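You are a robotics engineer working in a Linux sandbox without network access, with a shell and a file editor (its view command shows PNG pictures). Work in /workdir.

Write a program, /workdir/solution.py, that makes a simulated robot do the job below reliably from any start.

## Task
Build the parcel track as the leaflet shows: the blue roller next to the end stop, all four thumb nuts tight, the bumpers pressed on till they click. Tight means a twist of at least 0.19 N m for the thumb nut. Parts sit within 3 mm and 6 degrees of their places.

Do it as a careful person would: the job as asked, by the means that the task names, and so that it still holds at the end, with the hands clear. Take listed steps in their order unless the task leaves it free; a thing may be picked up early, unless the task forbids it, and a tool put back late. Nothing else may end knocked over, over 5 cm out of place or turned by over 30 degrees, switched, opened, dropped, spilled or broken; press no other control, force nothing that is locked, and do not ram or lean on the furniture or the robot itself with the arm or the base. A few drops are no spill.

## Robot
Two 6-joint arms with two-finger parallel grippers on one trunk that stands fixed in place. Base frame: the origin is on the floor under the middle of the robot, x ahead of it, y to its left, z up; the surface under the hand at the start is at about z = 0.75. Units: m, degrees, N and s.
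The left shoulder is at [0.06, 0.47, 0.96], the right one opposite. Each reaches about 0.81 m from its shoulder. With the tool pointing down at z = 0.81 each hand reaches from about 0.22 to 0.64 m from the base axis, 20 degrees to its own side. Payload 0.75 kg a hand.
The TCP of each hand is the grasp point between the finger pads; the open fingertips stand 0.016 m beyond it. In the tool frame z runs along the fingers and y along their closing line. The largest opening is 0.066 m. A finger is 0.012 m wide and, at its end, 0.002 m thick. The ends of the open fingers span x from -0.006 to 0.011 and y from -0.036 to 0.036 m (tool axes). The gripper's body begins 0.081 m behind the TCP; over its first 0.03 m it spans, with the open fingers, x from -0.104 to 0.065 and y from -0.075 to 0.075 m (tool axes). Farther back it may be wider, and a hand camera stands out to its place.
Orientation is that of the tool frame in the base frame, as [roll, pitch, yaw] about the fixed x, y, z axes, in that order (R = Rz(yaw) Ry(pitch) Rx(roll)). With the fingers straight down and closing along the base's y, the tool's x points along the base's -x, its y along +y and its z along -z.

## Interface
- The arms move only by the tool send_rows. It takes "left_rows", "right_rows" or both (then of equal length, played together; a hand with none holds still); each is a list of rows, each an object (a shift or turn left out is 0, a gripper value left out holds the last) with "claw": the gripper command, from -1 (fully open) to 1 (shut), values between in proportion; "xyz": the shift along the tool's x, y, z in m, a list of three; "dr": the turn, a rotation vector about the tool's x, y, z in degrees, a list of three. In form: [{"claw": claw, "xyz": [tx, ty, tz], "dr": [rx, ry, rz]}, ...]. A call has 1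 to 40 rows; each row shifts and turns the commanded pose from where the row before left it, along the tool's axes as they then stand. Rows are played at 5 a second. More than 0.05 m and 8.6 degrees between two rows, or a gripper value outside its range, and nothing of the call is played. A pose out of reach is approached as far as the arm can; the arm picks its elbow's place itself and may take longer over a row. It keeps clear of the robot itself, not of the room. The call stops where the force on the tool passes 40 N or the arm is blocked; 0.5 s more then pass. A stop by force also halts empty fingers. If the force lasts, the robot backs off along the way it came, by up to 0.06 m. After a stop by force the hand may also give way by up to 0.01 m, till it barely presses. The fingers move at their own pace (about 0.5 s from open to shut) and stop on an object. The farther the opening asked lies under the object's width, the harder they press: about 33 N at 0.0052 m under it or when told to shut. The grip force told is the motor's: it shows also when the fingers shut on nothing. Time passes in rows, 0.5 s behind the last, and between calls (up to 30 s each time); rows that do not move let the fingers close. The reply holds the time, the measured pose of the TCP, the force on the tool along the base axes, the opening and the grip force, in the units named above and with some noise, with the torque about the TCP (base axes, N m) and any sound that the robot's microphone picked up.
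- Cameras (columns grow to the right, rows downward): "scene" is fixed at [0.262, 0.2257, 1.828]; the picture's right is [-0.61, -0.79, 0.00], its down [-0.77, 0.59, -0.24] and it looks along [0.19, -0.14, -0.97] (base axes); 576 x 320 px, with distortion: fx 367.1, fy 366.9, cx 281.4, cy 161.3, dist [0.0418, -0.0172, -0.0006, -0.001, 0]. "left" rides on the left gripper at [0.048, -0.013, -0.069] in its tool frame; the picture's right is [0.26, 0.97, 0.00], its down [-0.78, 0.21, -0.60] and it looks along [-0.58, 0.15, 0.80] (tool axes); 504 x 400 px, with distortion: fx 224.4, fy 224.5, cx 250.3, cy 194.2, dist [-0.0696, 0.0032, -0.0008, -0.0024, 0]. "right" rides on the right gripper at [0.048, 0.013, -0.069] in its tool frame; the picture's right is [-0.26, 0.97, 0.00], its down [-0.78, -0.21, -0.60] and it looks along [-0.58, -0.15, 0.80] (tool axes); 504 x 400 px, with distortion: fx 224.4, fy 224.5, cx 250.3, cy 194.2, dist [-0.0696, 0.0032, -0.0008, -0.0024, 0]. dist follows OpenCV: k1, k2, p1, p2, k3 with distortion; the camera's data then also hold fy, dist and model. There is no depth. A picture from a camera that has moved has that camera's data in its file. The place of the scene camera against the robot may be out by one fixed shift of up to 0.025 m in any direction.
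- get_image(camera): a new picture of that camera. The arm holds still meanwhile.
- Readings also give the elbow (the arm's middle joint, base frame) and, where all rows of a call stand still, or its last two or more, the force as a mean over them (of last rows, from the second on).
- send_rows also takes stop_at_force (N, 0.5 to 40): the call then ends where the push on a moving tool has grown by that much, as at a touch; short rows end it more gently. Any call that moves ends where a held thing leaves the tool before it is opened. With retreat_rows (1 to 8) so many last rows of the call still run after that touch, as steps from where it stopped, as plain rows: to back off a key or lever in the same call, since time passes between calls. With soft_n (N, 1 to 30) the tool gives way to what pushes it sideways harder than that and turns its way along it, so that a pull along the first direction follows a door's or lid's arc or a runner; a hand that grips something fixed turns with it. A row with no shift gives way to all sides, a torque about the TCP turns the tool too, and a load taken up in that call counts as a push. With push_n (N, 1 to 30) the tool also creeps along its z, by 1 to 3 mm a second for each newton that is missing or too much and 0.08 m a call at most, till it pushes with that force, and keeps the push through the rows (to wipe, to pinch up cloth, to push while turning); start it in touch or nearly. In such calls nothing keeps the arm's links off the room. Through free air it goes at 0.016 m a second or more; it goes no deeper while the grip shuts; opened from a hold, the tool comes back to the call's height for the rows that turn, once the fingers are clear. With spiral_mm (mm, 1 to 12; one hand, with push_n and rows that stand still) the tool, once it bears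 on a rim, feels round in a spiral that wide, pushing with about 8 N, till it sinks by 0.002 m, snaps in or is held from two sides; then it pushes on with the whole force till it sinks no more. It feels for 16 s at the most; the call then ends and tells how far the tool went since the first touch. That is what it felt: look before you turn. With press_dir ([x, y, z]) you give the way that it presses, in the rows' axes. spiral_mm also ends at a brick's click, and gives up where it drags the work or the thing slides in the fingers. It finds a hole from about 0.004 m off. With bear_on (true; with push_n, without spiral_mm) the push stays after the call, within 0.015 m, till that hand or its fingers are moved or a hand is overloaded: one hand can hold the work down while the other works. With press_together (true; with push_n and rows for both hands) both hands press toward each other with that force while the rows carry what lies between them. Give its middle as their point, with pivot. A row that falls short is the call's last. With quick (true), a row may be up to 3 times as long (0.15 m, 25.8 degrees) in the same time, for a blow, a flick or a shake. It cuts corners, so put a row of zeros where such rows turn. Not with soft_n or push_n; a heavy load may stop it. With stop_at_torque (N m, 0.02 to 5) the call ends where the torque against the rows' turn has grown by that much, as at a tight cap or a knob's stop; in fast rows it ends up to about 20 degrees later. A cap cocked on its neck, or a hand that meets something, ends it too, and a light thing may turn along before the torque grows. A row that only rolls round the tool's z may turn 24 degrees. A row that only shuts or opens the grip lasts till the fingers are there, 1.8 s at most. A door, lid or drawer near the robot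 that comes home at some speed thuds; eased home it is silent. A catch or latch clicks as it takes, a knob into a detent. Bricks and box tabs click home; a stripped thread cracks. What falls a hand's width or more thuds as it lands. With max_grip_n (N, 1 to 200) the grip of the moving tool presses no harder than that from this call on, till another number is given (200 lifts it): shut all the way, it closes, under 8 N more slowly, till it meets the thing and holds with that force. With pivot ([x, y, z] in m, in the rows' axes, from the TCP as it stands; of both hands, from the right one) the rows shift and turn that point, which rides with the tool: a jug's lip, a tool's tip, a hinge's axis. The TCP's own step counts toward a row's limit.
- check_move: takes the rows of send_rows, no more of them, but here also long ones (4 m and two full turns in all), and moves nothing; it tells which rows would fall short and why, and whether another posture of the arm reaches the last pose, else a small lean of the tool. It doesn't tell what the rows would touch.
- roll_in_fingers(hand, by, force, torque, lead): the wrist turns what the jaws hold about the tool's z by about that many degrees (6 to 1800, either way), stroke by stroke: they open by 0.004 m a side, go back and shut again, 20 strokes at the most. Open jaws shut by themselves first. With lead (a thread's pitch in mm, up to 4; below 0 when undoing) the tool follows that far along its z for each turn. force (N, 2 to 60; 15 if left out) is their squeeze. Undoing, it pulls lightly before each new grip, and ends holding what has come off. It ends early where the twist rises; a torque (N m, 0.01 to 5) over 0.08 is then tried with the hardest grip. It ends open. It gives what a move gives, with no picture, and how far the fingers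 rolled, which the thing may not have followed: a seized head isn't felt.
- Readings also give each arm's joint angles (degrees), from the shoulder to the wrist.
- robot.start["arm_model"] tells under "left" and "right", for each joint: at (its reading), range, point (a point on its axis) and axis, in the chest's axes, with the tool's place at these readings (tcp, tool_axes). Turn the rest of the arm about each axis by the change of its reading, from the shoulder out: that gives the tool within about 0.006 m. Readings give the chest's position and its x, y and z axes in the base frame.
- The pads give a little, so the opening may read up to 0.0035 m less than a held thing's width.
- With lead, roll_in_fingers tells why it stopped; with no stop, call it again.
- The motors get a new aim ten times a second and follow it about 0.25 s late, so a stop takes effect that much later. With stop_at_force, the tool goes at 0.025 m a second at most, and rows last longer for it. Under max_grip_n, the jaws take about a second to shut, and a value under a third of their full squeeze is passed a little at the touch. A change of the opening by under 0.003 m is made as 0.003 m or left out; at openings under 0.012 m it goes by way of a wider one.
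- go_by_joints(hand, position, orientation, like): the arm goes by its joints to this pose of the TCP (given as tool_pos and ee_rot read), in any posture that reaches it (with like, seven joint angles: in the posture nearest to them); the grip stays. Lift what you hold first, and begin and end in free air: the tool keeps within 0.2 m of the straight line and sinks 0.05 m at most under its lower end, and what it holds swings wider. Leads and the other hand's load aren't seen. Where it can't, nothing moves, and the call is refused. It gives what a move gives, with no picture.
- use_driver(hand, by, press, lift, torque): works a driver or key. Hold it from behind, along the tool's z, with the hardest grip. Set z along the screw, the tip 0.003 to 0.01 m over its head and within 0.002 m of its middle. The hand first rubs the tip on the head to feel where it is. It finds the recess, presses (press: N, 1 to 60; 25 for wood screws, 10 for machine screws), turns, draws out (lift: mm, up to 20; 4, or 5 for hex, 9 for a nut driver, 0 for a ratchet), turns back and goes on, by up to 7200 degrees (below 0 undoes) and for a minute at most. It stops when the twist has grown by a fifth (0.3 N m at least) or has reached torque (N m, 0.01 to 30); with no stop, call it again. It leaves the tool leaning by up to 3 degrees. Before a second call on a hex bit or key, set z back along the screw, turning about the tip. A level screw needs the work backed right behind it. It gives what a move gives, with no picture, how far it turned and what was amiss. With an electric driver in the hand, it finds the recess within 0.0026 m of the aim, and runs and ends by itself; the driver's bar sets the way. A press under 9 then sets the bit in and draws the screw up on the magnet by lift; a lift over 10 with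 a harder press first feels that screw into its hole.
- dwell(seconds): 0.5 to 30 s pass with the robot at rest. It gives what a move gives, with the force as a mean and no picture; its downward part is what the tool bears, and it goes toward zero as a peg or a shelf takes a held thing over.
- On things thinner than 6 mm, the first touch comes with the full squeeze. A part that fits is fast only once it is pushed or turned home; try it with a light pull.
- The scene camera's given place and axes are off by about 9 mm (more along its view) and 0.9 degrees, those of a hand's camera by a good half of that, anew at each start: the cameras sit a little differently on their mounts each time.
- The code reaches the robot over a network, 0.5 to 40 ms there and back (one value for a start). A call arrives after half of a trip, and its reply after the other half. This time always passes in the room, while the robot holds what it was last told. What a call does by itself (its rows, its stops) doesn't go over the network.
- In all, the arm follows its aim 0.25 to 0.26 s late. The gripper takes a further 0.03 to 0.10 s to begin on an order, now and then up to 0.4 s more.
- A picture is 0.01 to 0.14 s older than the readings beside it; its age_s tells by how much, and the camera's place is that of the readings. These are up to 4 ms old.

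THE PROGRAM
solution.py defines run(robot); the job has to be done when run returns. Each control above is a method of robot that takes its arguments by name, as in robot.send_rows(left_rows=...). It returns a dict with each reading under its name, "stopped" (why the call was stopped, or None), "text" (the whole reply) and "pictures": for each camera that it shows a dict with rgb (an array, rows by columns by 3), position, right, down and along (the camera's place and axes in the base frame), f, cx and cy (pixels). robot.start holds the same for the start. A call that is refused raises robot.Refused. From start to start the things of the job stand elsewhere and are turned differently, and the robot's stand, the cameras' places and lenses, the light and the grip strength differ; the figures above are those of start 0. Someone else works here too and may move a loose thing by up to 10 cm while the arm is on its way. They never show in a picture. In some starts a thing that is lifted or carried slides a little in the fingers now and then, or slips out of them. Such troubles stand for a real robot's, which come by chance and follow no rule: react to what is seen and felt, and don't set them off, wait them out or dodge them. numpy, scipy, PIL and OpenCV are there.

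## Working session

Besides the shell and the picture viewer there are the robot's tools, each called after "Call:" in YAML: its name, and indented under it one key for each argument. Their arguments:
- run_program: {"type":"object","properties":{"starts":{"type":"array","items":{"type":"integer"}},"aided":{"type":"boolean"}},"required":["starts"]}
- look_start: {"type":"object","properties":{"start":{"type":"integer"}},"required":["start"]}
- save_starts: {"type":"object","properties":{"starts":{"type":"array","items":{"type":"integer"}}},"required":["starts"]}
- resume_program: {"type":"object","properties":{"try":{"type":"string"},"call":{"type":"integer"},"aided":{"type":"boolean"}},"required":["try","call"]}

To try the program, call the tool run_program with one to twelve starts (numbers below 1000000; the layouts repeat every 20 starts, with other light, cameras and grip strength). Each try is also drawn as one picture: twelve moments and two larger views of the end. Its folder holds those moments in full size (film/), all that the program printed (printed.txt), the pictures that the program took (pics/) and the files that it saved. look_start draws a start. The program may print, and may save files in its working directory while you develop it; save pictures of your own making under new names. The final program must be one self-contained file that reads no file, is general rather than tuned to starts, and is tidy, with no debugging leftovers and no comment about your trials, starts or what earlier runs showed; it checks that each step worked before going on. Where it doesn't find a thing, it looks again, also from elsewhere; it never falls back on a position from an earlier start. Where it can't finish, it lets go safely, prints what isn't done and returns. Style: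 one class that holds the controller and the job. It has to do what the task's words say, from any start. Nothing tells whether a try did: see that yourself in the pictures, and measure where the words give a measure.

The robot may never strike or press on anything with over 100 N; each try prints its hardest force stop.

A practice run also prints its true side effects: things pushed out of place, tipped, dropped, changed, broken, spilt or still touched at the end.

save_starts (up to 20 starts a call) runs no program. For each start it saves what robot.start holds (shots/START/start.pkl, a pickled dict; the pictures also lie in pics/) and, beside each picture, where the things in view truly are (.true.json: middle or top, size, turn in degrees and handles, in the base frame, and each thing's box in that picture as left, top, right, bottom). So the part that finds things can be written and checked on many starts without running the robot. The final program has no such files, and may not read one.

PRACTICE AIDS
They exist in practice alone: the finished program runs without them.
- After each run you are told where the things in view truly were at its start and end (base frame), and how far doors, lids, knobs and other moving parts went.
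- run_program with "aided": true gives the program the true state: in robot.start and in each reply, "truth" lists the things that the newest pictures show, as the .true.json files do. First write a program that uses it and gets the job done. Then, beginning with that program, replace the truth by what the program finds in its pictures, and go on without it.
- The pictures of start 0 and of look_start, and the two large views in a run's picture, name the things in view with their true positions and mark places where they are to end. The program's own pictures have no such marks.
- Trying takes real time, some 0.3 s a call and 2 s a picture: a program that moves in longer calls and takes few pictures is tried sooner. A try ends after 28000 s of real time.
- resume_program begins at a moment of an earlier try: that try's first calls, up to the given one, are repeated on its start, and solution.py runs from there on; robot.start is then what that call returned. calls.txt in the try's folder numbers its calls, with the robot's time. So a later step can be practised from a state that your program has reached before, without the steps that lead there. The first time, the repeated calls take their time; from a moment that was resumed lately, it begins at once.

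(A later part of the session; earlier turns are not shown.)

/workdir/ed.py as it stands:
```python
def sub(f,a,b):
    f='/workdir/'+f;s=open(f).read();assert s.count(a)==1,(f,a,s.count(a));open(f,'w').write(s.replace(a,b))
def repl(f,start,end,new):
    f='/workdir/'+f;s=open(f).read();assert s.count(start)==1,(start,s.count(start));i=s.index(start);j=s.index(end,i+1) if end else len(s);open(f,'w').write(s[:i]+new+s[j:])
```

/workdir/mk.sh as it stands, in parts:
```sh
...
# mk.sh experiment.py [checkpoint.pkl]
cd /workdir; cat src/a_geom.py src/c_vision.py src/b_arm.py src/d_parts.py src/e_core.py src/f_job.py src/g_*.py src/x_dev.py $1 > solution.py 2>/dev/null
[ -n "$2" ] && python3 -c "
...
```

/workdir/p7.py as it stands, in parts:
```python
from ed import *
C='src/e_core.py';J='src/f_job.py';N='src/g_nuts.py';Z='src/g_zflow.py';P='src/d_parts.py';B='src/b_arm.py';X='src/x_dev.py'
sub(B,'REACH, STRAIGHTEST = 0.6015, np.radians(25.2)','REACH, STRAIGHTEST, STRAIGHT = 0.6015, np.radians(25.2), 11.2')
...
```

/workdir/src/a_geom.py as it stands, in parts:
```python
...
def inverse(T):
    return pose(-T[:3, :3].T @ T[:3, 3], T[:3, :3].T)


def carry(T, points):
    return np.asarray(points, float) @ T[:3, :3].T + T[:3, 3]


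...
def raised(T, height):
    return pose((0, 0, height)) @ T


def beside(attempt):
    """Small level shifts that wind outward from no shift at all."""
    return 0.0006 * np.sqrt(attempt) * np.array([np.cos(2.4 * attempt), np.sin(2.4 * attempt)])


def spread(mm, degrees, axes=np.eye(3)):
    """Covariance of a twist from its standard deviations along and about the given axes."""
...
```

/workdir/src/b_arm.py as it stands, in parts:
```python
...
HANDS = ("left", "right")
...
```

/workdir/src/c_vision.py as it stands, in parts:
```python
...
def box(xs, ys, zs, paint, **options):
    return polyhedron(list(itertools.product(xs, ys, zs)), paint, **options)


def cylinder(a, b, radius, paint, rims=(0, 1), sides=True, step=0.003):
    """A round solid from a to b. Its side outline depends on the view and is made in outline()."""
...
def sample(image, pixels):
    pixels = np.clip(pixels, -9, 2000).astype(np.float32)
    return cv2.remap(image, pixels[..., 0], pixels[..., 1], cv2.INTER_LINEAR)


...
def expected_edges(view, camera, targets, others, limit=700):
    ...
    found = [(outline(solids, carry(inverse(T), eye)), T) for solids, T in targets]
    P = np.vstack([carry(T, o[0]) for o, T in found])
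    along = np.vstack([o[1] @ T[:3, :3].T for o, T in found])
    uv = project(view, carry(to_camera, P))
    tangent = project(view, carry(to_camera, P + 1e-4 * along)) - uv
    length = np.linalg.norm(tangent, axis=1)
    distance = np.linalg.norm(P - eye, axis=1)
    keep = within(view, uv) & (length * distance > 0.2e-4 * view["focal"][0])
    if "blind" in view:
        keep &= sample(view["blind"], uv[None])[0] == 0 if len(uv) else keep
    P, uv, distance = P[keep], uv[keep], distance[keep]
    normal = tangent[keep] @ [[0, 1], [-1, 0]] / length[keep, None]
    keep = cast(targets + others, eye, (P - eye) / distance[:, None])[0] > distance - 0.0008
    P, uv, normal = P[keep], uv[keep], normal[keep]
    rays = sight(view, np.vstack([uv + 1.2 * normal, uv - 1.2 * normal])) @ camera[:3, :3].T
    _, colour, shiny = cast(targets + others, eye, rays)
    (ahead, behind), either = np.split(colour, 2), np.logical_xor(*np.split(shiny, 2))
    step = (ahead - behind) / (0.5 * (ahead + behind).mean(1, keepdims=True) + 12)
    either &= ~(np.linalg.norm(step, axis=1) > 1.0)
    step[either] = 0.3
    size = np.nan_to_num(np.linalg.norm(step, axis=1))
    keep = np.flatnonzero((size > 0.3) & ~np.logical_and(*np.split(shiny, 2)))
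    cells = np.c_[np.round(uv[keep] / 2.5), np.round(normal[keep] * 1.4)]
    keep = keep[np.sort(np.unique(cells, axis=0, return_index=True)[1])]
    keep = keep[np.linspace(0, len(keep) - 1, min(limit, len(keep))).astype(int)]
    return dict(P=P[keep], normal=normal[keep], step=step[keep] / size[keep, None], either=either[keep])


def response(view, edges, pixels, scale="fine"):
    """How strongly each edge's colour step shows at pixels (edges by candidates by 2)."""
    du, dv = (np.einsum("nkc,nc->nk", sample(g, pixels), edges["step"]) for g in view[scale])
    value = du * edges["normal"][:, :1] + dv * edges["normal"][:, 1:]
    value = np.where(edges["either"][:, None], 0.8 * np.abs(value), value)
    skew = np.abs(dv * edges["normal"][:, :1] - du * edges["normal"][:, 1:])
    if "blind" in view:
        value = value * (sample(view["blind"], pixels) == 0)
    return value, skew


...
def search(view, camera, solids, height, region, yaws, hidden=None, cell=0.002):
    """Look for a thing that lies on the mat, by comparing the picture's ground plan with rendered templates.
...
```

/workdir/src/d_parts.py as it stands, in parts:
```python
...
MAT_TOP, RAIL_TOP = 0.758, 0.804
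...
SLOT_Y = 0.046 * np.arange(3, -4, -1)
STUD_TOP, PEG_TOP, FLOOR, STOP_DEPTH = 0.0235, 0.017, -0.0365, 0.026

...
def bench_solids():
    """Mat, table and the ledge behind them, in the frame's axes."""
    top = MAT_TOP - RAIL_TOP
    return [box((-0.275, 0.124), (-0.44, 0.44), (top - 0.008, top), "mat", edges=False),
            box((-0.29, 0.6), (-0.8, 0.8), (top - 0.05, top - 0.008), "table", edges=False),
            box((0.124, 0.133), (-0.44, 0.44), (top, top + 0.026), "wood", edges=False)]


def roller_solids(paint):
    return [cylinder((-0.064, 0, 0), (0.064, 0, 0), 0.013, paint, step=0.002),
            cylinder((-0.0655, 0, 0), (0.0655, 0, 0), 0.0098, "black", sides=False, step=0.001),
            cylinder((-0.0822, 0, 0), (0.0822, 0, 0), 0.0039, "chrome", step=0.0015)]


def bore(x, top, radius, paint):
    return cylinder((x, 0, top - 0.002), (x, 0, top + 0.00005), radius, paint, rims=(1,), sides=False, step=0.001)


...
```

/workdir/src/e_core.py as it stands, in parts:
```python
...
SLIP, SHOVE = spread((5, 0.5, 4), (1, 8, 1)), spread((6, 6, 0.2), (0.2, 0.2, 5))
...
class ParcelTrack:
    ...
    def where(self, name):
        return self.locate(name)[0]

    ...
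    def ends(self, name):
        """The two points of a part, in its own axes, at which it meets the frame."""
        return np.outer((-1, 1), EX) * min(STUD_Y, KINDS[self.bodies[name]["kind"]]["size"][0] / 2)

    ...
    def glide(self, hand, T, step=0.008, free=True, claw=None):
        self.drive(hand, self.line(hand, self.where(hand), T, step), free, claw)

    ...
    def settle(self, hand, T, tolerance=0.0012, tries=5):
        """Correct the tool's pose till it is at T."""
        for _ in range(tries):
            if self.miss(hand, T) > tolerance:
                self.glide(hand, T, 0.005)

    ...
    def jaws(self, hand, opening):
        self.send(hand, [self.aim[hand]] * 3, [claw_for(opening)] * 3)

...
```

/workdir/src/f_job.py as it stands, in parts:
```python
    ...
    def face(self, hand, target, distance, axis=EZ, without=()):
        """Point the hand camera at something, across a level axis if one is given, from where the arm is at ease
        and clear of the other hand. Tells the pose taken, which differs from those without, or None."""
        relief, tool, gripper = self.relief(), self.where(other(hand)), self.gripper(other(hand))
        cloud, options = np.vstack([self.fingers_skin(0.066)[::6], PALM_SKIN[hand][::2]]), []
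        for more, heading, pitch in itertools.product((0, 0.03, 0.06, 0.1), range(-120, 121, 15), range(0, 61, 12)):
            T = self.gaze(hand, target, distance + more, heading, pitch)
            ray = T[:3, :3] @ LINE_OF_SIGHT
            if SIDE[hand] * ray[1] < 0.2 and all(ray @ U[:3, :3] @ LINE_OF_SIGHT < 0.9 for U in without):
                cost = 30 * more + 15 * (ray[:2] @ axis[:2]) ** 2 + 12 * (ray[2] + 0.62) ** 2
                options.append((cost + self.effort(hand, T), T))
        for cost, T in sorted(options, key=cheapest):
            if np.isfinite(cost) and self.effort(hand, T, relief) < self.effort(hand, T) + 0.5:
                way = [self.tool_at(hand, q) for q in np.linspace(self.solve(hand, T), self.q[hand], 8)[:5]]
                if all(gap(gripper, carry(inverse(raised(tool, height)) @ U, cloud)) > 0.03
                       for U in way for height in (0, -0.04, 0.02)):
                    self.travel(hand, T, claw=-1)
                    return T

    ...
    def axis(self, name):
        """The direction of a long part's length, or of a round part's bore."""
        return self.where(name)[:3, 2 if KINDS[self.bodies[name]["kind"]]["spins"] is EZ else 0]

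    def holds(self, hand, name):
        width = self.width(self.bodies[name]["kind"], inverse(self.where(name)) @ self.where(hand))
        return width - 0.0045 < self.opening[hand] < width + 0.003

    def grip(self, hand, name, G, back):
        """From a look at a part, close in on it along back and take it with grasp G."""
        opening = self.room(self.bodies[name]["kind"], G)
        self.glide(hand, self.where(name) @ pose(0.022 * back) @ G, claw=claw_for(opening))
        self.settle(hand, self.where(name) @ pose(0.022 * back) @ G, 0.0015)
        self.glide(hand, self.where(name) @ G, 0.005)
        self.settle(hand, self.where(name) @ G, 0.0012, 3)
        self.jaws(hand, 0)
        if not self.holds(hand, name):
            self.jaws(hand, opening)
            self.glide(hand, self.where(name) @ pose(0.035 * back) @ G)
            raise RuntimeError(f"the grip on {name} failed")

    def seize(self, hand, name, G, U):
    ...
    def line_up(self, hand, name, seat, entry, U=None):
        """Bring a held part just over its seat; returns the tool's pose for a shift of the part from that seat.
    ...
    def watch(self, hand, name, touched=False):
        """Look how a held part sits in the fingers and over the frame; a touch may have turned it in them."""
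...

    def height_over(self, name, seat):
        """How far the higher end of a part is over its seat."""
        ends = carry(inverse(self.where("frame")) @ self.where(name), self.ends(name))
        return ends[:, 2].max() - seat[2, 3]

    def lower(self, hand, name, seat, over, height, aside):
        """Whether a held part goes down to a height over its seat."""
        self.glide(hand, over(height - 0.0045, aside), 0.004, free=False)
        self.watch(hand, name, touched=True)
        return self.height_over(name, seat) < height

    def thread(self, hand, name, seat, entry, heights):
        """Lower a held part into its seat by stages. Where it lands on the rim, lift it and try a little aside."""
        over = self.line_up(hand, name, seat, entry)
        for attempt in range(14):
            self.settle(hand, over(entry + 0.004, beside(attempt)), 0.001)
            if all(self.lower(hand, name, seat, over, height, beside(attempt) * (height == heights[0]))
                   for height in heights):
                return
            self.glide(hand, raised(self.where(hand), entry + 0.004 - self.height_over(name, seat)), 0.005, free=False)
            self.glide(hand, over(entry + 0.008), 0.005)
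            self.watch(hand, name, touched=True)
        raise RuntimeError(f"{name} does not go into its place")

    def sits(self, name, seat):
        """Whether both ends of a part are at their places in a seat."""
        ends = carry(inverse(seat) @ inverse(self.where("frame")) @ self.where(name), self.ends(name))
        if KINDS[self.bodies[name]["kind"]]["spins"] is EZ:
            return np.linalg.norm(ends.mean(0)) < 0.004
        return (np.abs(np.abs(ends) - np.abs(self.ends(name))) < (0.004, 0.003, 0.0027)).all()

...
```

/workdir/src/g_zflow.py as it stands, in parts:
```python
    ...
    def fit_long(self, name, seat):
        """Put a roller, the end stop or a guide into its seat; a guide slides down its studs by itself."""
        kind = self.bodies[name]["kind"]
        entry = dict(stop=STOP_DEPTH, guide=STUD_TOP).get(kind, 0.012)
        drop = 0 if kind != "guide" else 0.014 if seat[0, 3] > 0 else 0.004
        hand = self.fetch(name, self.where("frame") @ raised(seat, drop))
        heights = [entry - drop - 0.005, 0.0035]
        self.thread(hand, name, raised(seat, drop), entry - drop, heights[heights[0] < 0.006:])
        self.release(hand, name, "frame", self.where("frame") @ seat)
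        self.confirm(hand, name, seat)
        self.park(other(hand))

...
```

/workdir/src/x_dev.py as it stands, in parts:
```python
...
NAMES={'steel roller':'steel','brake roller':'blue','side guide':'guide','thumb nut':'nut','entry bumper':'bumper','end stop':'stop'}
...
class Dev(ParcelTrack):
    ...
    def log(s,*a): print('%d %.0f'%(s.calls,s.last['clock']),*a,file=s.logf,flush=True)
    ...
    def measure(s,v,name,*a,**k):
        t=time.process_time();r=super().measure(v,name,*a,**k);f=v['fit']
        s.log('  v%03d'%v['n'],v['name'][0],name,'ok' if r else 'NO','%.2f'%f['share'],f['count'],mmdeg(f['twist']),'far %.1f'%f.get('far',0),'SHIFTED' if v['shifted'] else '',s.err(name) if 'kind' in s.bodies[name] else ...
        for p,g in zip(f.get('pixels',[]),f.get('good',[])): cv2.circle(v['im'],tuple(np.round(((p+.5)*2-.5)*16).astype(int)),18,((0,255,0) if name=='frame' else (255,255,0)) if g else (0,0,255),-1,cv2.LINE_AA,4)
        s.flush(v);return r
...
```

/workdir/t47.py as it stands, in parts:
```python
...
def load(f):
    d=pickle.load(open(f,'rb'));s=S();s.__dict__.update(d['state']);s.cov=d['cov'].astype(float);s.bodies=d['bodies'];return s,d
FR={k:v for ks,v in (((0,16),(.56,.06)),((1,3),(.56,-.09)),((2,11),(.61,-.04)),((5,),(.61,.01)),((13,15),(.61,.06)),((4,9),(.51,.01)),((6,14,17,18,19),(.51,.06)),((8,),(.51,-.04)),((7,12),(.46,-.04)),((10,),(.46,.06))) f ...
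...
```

View /workdir/v/m.png

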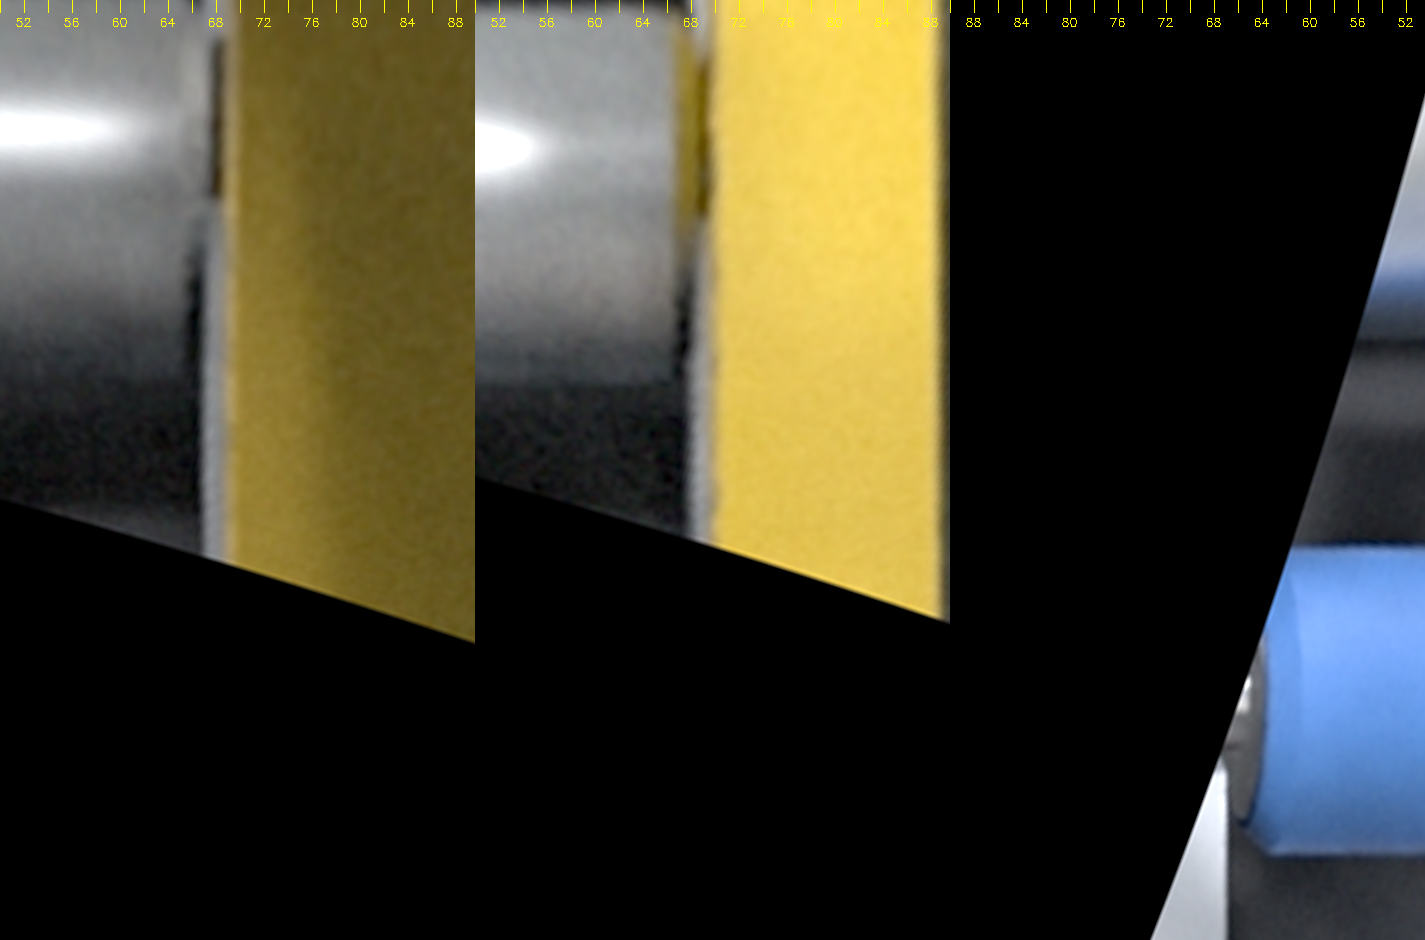

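```bash
cd /workdir && cat > t54.py <<'E'
# offline: re-measure saved views; prints shares and the error of part-vs-frame
import sys,re
from dev3 import *
from t47 import FR
def one(f,name,wide=None):
    s,v=load(f);s.frame_seen=0
    s.measure(v,'frame');fs=v['fit']['share'],v['fit']['count'];ff=v['fit']
    b=s.bodies[name];held=b['parent'] in HANDS
    if held and v['name'].split()[0]!=b['parent']:
        s.cov[b['span'],b['span']]+=spread((2,0,1),(0,1,0))
    s.measure(v,name,0.1,doubt=SLIP if held else SHOVE)
    k=b['kind'];p=s.where(name)[:3,3];c=[np.array(t['centre']) for t in s.truth if NAMES.get(t['name'])==k]
    st=int(re.search(r'start(\d+)',f)[1]);F=np.r_[FR[st%20],RAIL_TOP]
    e=(p-s.where('frame')[:3,3])-(min(c,key=lambda c:np.linalg.norm(c-p))-F)
    return fs,v['fit'],e*1e3,v,ff
if __name__=='__main__':
    L=[]
    for r in sorted(glob.glob('runs/021_start4[1568]')+glob.glob('runs/021_start5[02]')):
        ctx=None
        for l in open(r+'/log.txt'):
            w=l.split()
            if len(w)>3 and w[2]=='>' and w[3] in('seize','line_up','confirm','hand_over'): ctx=w[3];n=0
            m=re.search(r'v(\d+) ([lr]) (steel \d|blue \d) (ok|NO)',l)
            if m and ctx in('seize','line_up'):
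                n+=1
                if n==1: L.append((ctx,r+'/v%s.pkl'%m[1],m[3]))
    R={}
    for ctx,f,name in L[int(sys.argv[1])::2]:
        fs,fit,e,v,_=one(f,name);R.setdefault(ctx,[]).append([fs[0],fit['share'],*e])
    for k,a in R.items(): a=np.array(a);print(k,len(a),'min',a.min(0)[:2].round(2),'mean',a.mean(0).round(2),'sd',a.std(0).round(2))
    if sys.argv[1]=='0':
      for n,name in [(60,'blue 1'),(62,'blue 1'),(64,'blue 1'),(68,'blue 1'),(70,'blue 1'),(74,'blue 1'),(76,'stop 1'),(80,'stop 1'),(88,'guide 1'),(90,'guide 1')]:
        fs,fit,e,v,_=one('runs/023_start42/v%03d.pkl'%n,name);print(n,name,'frame %.2f %d'%fs,'part %.2f %d'%(fit['share'],fit['count']),e.round(1))
    else:
      for n in (48,49): fs,fit,e,v,_=one('runs/021_start52/v%03d.pkl'%n,'steel 5');print(n,'frame %.2f %d'%fs,'part %.2f %d'%(fit['share'],fit['count']),e.round(1))
      for n in (29,37,49): fs,fit,e,v,_=one('runs/019_start27/v%03d.pkl'%n,'steel 1');print('mirage',n,'part %.2f %d'%(fit['share'],fit['count']))
E
(python3 t54.py 0 > /tmp/o0 2>&1 & python3 t54.py 1 > /tmp/o1 2>&1; wait); cat /tmp/o0 /tmp/o1 | tail -24
cat > p8.py <<'E'
from ed import *
V='src/c_vision.py';P='src/d_parts.py'
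repl(P,'def roller_solids','def bore','''def roller_solids(paint):
    return [cylinder((-0.0642, 0, 0), (0.0642, 0, 0), 0.013, paint, step=0.002),
            cylinder((-0.066, 0, 0), (0.066, 0, 0), 0.0108, paint, sides=False, step=0.001),
            cylinder((-0.0662, 0, 0), (0.0662, 0, 0), 0.0093, "black", sides=False, step=0.0015),
            cylinder((-0.0828, 0, 0), (0.0828, 0, 0), 0.0039, "chrome", step=0.0015)]


''')
sub(P,'box((-0.29, 0.6), (-0.8, 0.8), (top - 0.05, top - 0.008), "table", edges=False)','box((-0.29, 0.15), (-0.8, 0.8), (top - 0.05, top - 0.008), "table", edges=False)')
sub(V,'''    (ahead, behind), either = np.split(colour, 2), np.logical_xor(*np.split(shiny, 2))
''','''    vague = np.split(shiny | np.isnan(colour[:, 0]), 2)
    (ahead, behind), either = np.split(colour, 2), np.logical_xor(*vague)
''')
sub(V,"(size > 0.3) & ~np.logical_and(*np.split(shiny, 2))","(size > 0.3) & ~np.logical_and(*vague)")
repl(V,'''    """How strongly each edge''','''    if "blind" in view:
        value = value''','''    """How strongly each edge's colour step, or any step where that is not known, shows at pixels (edges by
    candidates by 2), and how strongly it shows along the edge instead of across it."""
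    du, dv = (sample(g, pixels) for g in view[scale])
    nu, nv = edges["normal"].astype(np.float32).T[:, :, None, None]
    value, skew = (np.where(edges["either"][:, None], 0.8 * np.sqrt(np.einsum("nkc,nkc->nk", g, g)),
                            np.einsum("nkc,nc->nk", g, edges["step"].astype(np.float32)))
                   for g in (du * nu + dv * nv, dv * nu - du * nv))
''')
sub(V,"    return value, skew\n","    return value, np.abs(skew)\n")
E
python3 p8.py; echo NEW; (python3 t54.py 0 > /tmp/o0 2>&1 & python3 t54.py 1 > /tmp/o1 2>&1; wait); cat /tmp/o0 /tmp/o1 | tail -24
```

```text
seize 37 min [0.37 0.32] mean [ 0.52  0.6  -0.84  0.33 -0.09] sd [0.08 0.09 5.42 1.96 0.1 ]
60 blue 1 frame 0.38 110 part 0.58 87 [0.1 1.  1.1]
62 blue 1 frame 0.41 96 part 0.56 97 [-1.2 -0.   0.4]
64 blue 1 frame 0.42 101 part 0.49 84 [-1.1  0.   1.3]
68 blue 1 frame 0.42 101 part 0.57 93 [-1.6  0.2  1. ]
70 blue 1 frame 0.41 109 part 0.69 50 [-1.5  0.1  0.3]
74 blue 1 frame 0.40 112 part 0.71 59 [-2.1 -0.8  0.1]
76 stop 1 frame 0.46 135 part 0.98 67 [-0.3 -0.8  0.6]
80 stop 1 frame 0.55 132 part 0.86 31 [-0.7 -1.4  0.2]
88 guide 1 frame 0.56 168 part 0.78 190 [-1.1  0.3 -0.3]
90 guide 1 frame 0.54 153 part 0.84 194 [ 1.3 -0.3 -1.3]
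line_up 36 min [0.49 0.48] mean [ 0.71  0.65 -0.97  0.28  0.36] sd [0.1  0.09 1.23 0.36 0.7 ]
48 frame 0.44 105 part 0.32 50 [27.9 -1.4 -0.1]
49 frame 0.41 110 part 0.31 69 [13.  -3.6 -0.2]
mirage 29 part 0.38 57
mirage 37 part 0.32 44
mirage 49 part 0.37 46
NEW
seize 37 min [0.38 0.46] mean [ 0.54  0.66 -1.6  -0.26 -0.1 ] sd [0.08 0.07 2.61 1.44 0.1 ]
60 blue 1 frame 0.39 120 part 0.63 93 [0.4 0.5 0.9]
62 blue 1 frame 0.45 117 part 0.58 91 [-0.9 -0.3  0.3]
64 blue 1 frame 0.48 132 part 0.63 97 [-0.9  0.2  1.3]
68 blue 1 frame 0.50 135 part 0.61 93 [-1.6  0.1  1. ]
70 blue 1 frame 0.46 143 part 0.71 50 [-1.7  0.1  0.3]
74 blue 1 frame 0.42 130 part 0.80 64 [-1.8 -0.7  0.1]
76 stop 1 frame 0.47 144 part 0.92 114 [-0.2 -1.9  0.3]
80 stop 1 frame 0.57 146 part 0.91 84 [-0.7 -1.4 -1.2]
88 guide 1 frame 0.57 173 part 0.90 211 [-0.5  0.2 -0.5]
90 guide 1 frame 0.56 161 part 0.90 208 [ 1.8 -0.2 -1.5]
line_up 36 min [0.52 0.45] mean [ 0.72  0.65 -0.56  0.3   0.55] sd [0.1  0.11 1.49 0.35 0.53]
48 frame 0.46 103 part 0.62 93 [ 1.8 -0.1 -0.1]
49 frame 0.45 118 part 0.63 94 [ 2.  -0.2 -0.1]
mirage 29 part 0.32 53
mirage 37 part 0.60 45
mirage 49 part 0.57 46
```

```bash
cd /workdir && cat > p9.py <<'E'
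from ed import *
C='src/e_core.py';J='src/f_job.py';N='src/g_nuts.py';Z='src/g_zflow.py';P='src/d_parts.py'
sub(J,'itertools.product((0, 0.03, 0.06, 0.1), range(-120, 121, 15), range(0, 61, 12))','itertools.product(np.arange(5) * 0.03, range(-120, 121, 12), range(0, 61, 10))')
sub(J,'cost = 30 * more + 15 * (ray[:2] @ axis[:2]) ** 2 + 12 * (ray[2] + 0.62) ** 2','cost = 30 * more + 9 * (ray[:2] @ axis[:2]) ** 2 + 25 * (ray[2] + 0.65) ** 2')
repl(J,'    def height_over(self','    def lower(self','''    def ends_over(self, name, seat):
        """Where a part's two ends are from the middle of its seat, in the frame's axes."""
        return carry(inverse(self.where("frame")) @ self.where(name), self.ends(name)) - seat[:3, 3]

    def height_over(self, name, seat):
        return self.ends_over(name, seat)[:, 2].max()

''')
repl(J,'    def thread(self','    def sits(self','''    def thread(self, hand, name, seat, entry, heights):
        """Lower a held part into its seat by stages. Where it lands on the rim, lift it and try a little aside;
        a part that spans the rails also gives way to the rail on which one end has caught."""
        over, shift = self.line_up(hand, name, seat, entry), 0.0
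        spans = self.bodies[name]["kind"] in ("steel", "blue", "stop")
        for attempt in range(14):
            aside = beside(attempt) * (0.3 if spans else 1, 1) + (shift, 0)
            self.settle(hand, over(entry + 0.004, aside), 0.001)
            if all(self.lower(hand, name, seat, over, height, aside * (height == heights[0])) for height in heights):
                return
            low, high = sorted(self.ends_over(name, seat), key=lambda end: end[2])
            if spans and high[2] > low[2] + 0.003:
                shift = np.clip(shift - 0.0011 * np.sign(high[0]), -0.003, 0.003)
            self.glide(hand, raised(self.where(hand), entry + 0.004 - (low[2] + high[2]) / 2), 0.005, free=False)
            self.glide(hand, over(entry + 0.008), 0.005)
            self.watch(hand, name, touched=True)
        raise RuntimeError(f"{name} does not go into its place")

''')
sub(J,'''        if not self.holds(hand, name):
            self.jaws(hand, opening)
''','''        if not self.holds(hand, name):
            if self.opening[hand] < 0.002 and self.bodies[name]["parent"] is None:
                self.mirages.append((self.bodies[name]["kind"], self.where(name)[:3, 3]))
            self.jaws(hand, opening)
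''')
sub(Z,'.get(kind, 0.012)','.get(kind, ROLLER_ENTRY)')
sub(Z,'heights = [entry - drop - 0.005, 0.0035]','heights = [entry - drop - 0.004, 0.0035]')
sub(P,'STUD_TOP, PEG_TOP, FLOOR, STOP_DEPTH = 0.0235, 0.017, -0.0365, 0.026','STUD_TOP, PEG_TOP, FLOOR, STOP_DEPTH, ROLLER_ENTRY = 0.0235, 0.017, -0.0365, 0.026, 0.021')
E
python3 p9.py && ./mk.sh e12.py && (python3 fake.py 13 & python3 fake.py 2; wait); for n in 13 2; do grep -E "  face " /tmp/fk/log$n.txt | sed -E 's/ +/ /g' | cut -d' ' -f4- | cut -c1-140; done
```

```text
all done
13 cpu 35 sim 1682 686
all done
2 cpu 40 sim 1632 618
right dist 230 [ 0.26 0.79 -0.55] [ 28. 47. 56. 35. 52. -60.]
right dist 230 [ 0.26 0.79 -0.55] [ 32. 54. 43. 31. 55. -52.]
right dist 230 [ 0.28 0.87 -0.4 ] [ 33. 54. 51. 46. 43. -65.]
right dist 260 [ 0.28 0.87 -0.4 ] [ 35. 54. 48. 43. 43. -60.]
right dist 290 [ 0.28 0.87 -0.4 ] [ 37. 55. 44. 39. 44. -55.]
left dist 230 [ 0.26 -0.79 -0.55] [-29. 48. 53. -33. 53. 57.]
left dist 260 [ 0.26 -0.79 -0.55] [-31. 48. 48. -31. 55. 52.]
left dist 260 [ 0.28 -0.87 -0.4 ] [-32. 48. 57. -46. 43. 65.]
right dist 170 [ 0.82 0.17 -0.55] [ 39. 53. 43. -23. 49. 37.]
right dist 170 [ 0.71 0.15 -0.69] [ 48. 34. 76. -23. 48. 48.]
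right dist 230 [ 0.26 0.79 -0.55] [ 27. 46. 58. 36. 52. -62.]
right dist 260 [ 0.26 0.79 -0.55] [ 29. 46. 55. 33. 53. -57.]
right dist 230 [ 0.28 0.87 -0.4 ] [ 32. 53. 54. 47. 42. -67.]
left dist 230 [ 0.26 -0.79 -0.55] [-30. 49. 50. -32. 54. 55.]
left dist 260 [ 0.26 -0.79 -0.55] [-32. 50. 45. -30. 56. 51.]
left dist 230 [ 0.28 -0.87 -0.4 ] [-35. 57. 43. -41. 44. 58.]
left dist 290 [ 0.28 -0.87 -0.4 ] [-35. 51. 52. -43. 43. 60.]
left dist 290 [ 0.46 -0.8 -0.4 ] [-45. 48. 53. -22. 31. 29.]
left dist 170 [ 0.82 -0.17 -0.55] [-38. 49. 51. 23. 45. -37.]
left dist 170 [ 0.73 0. -0.69] [-49. 34. 74. 28. 54. -62.]
```

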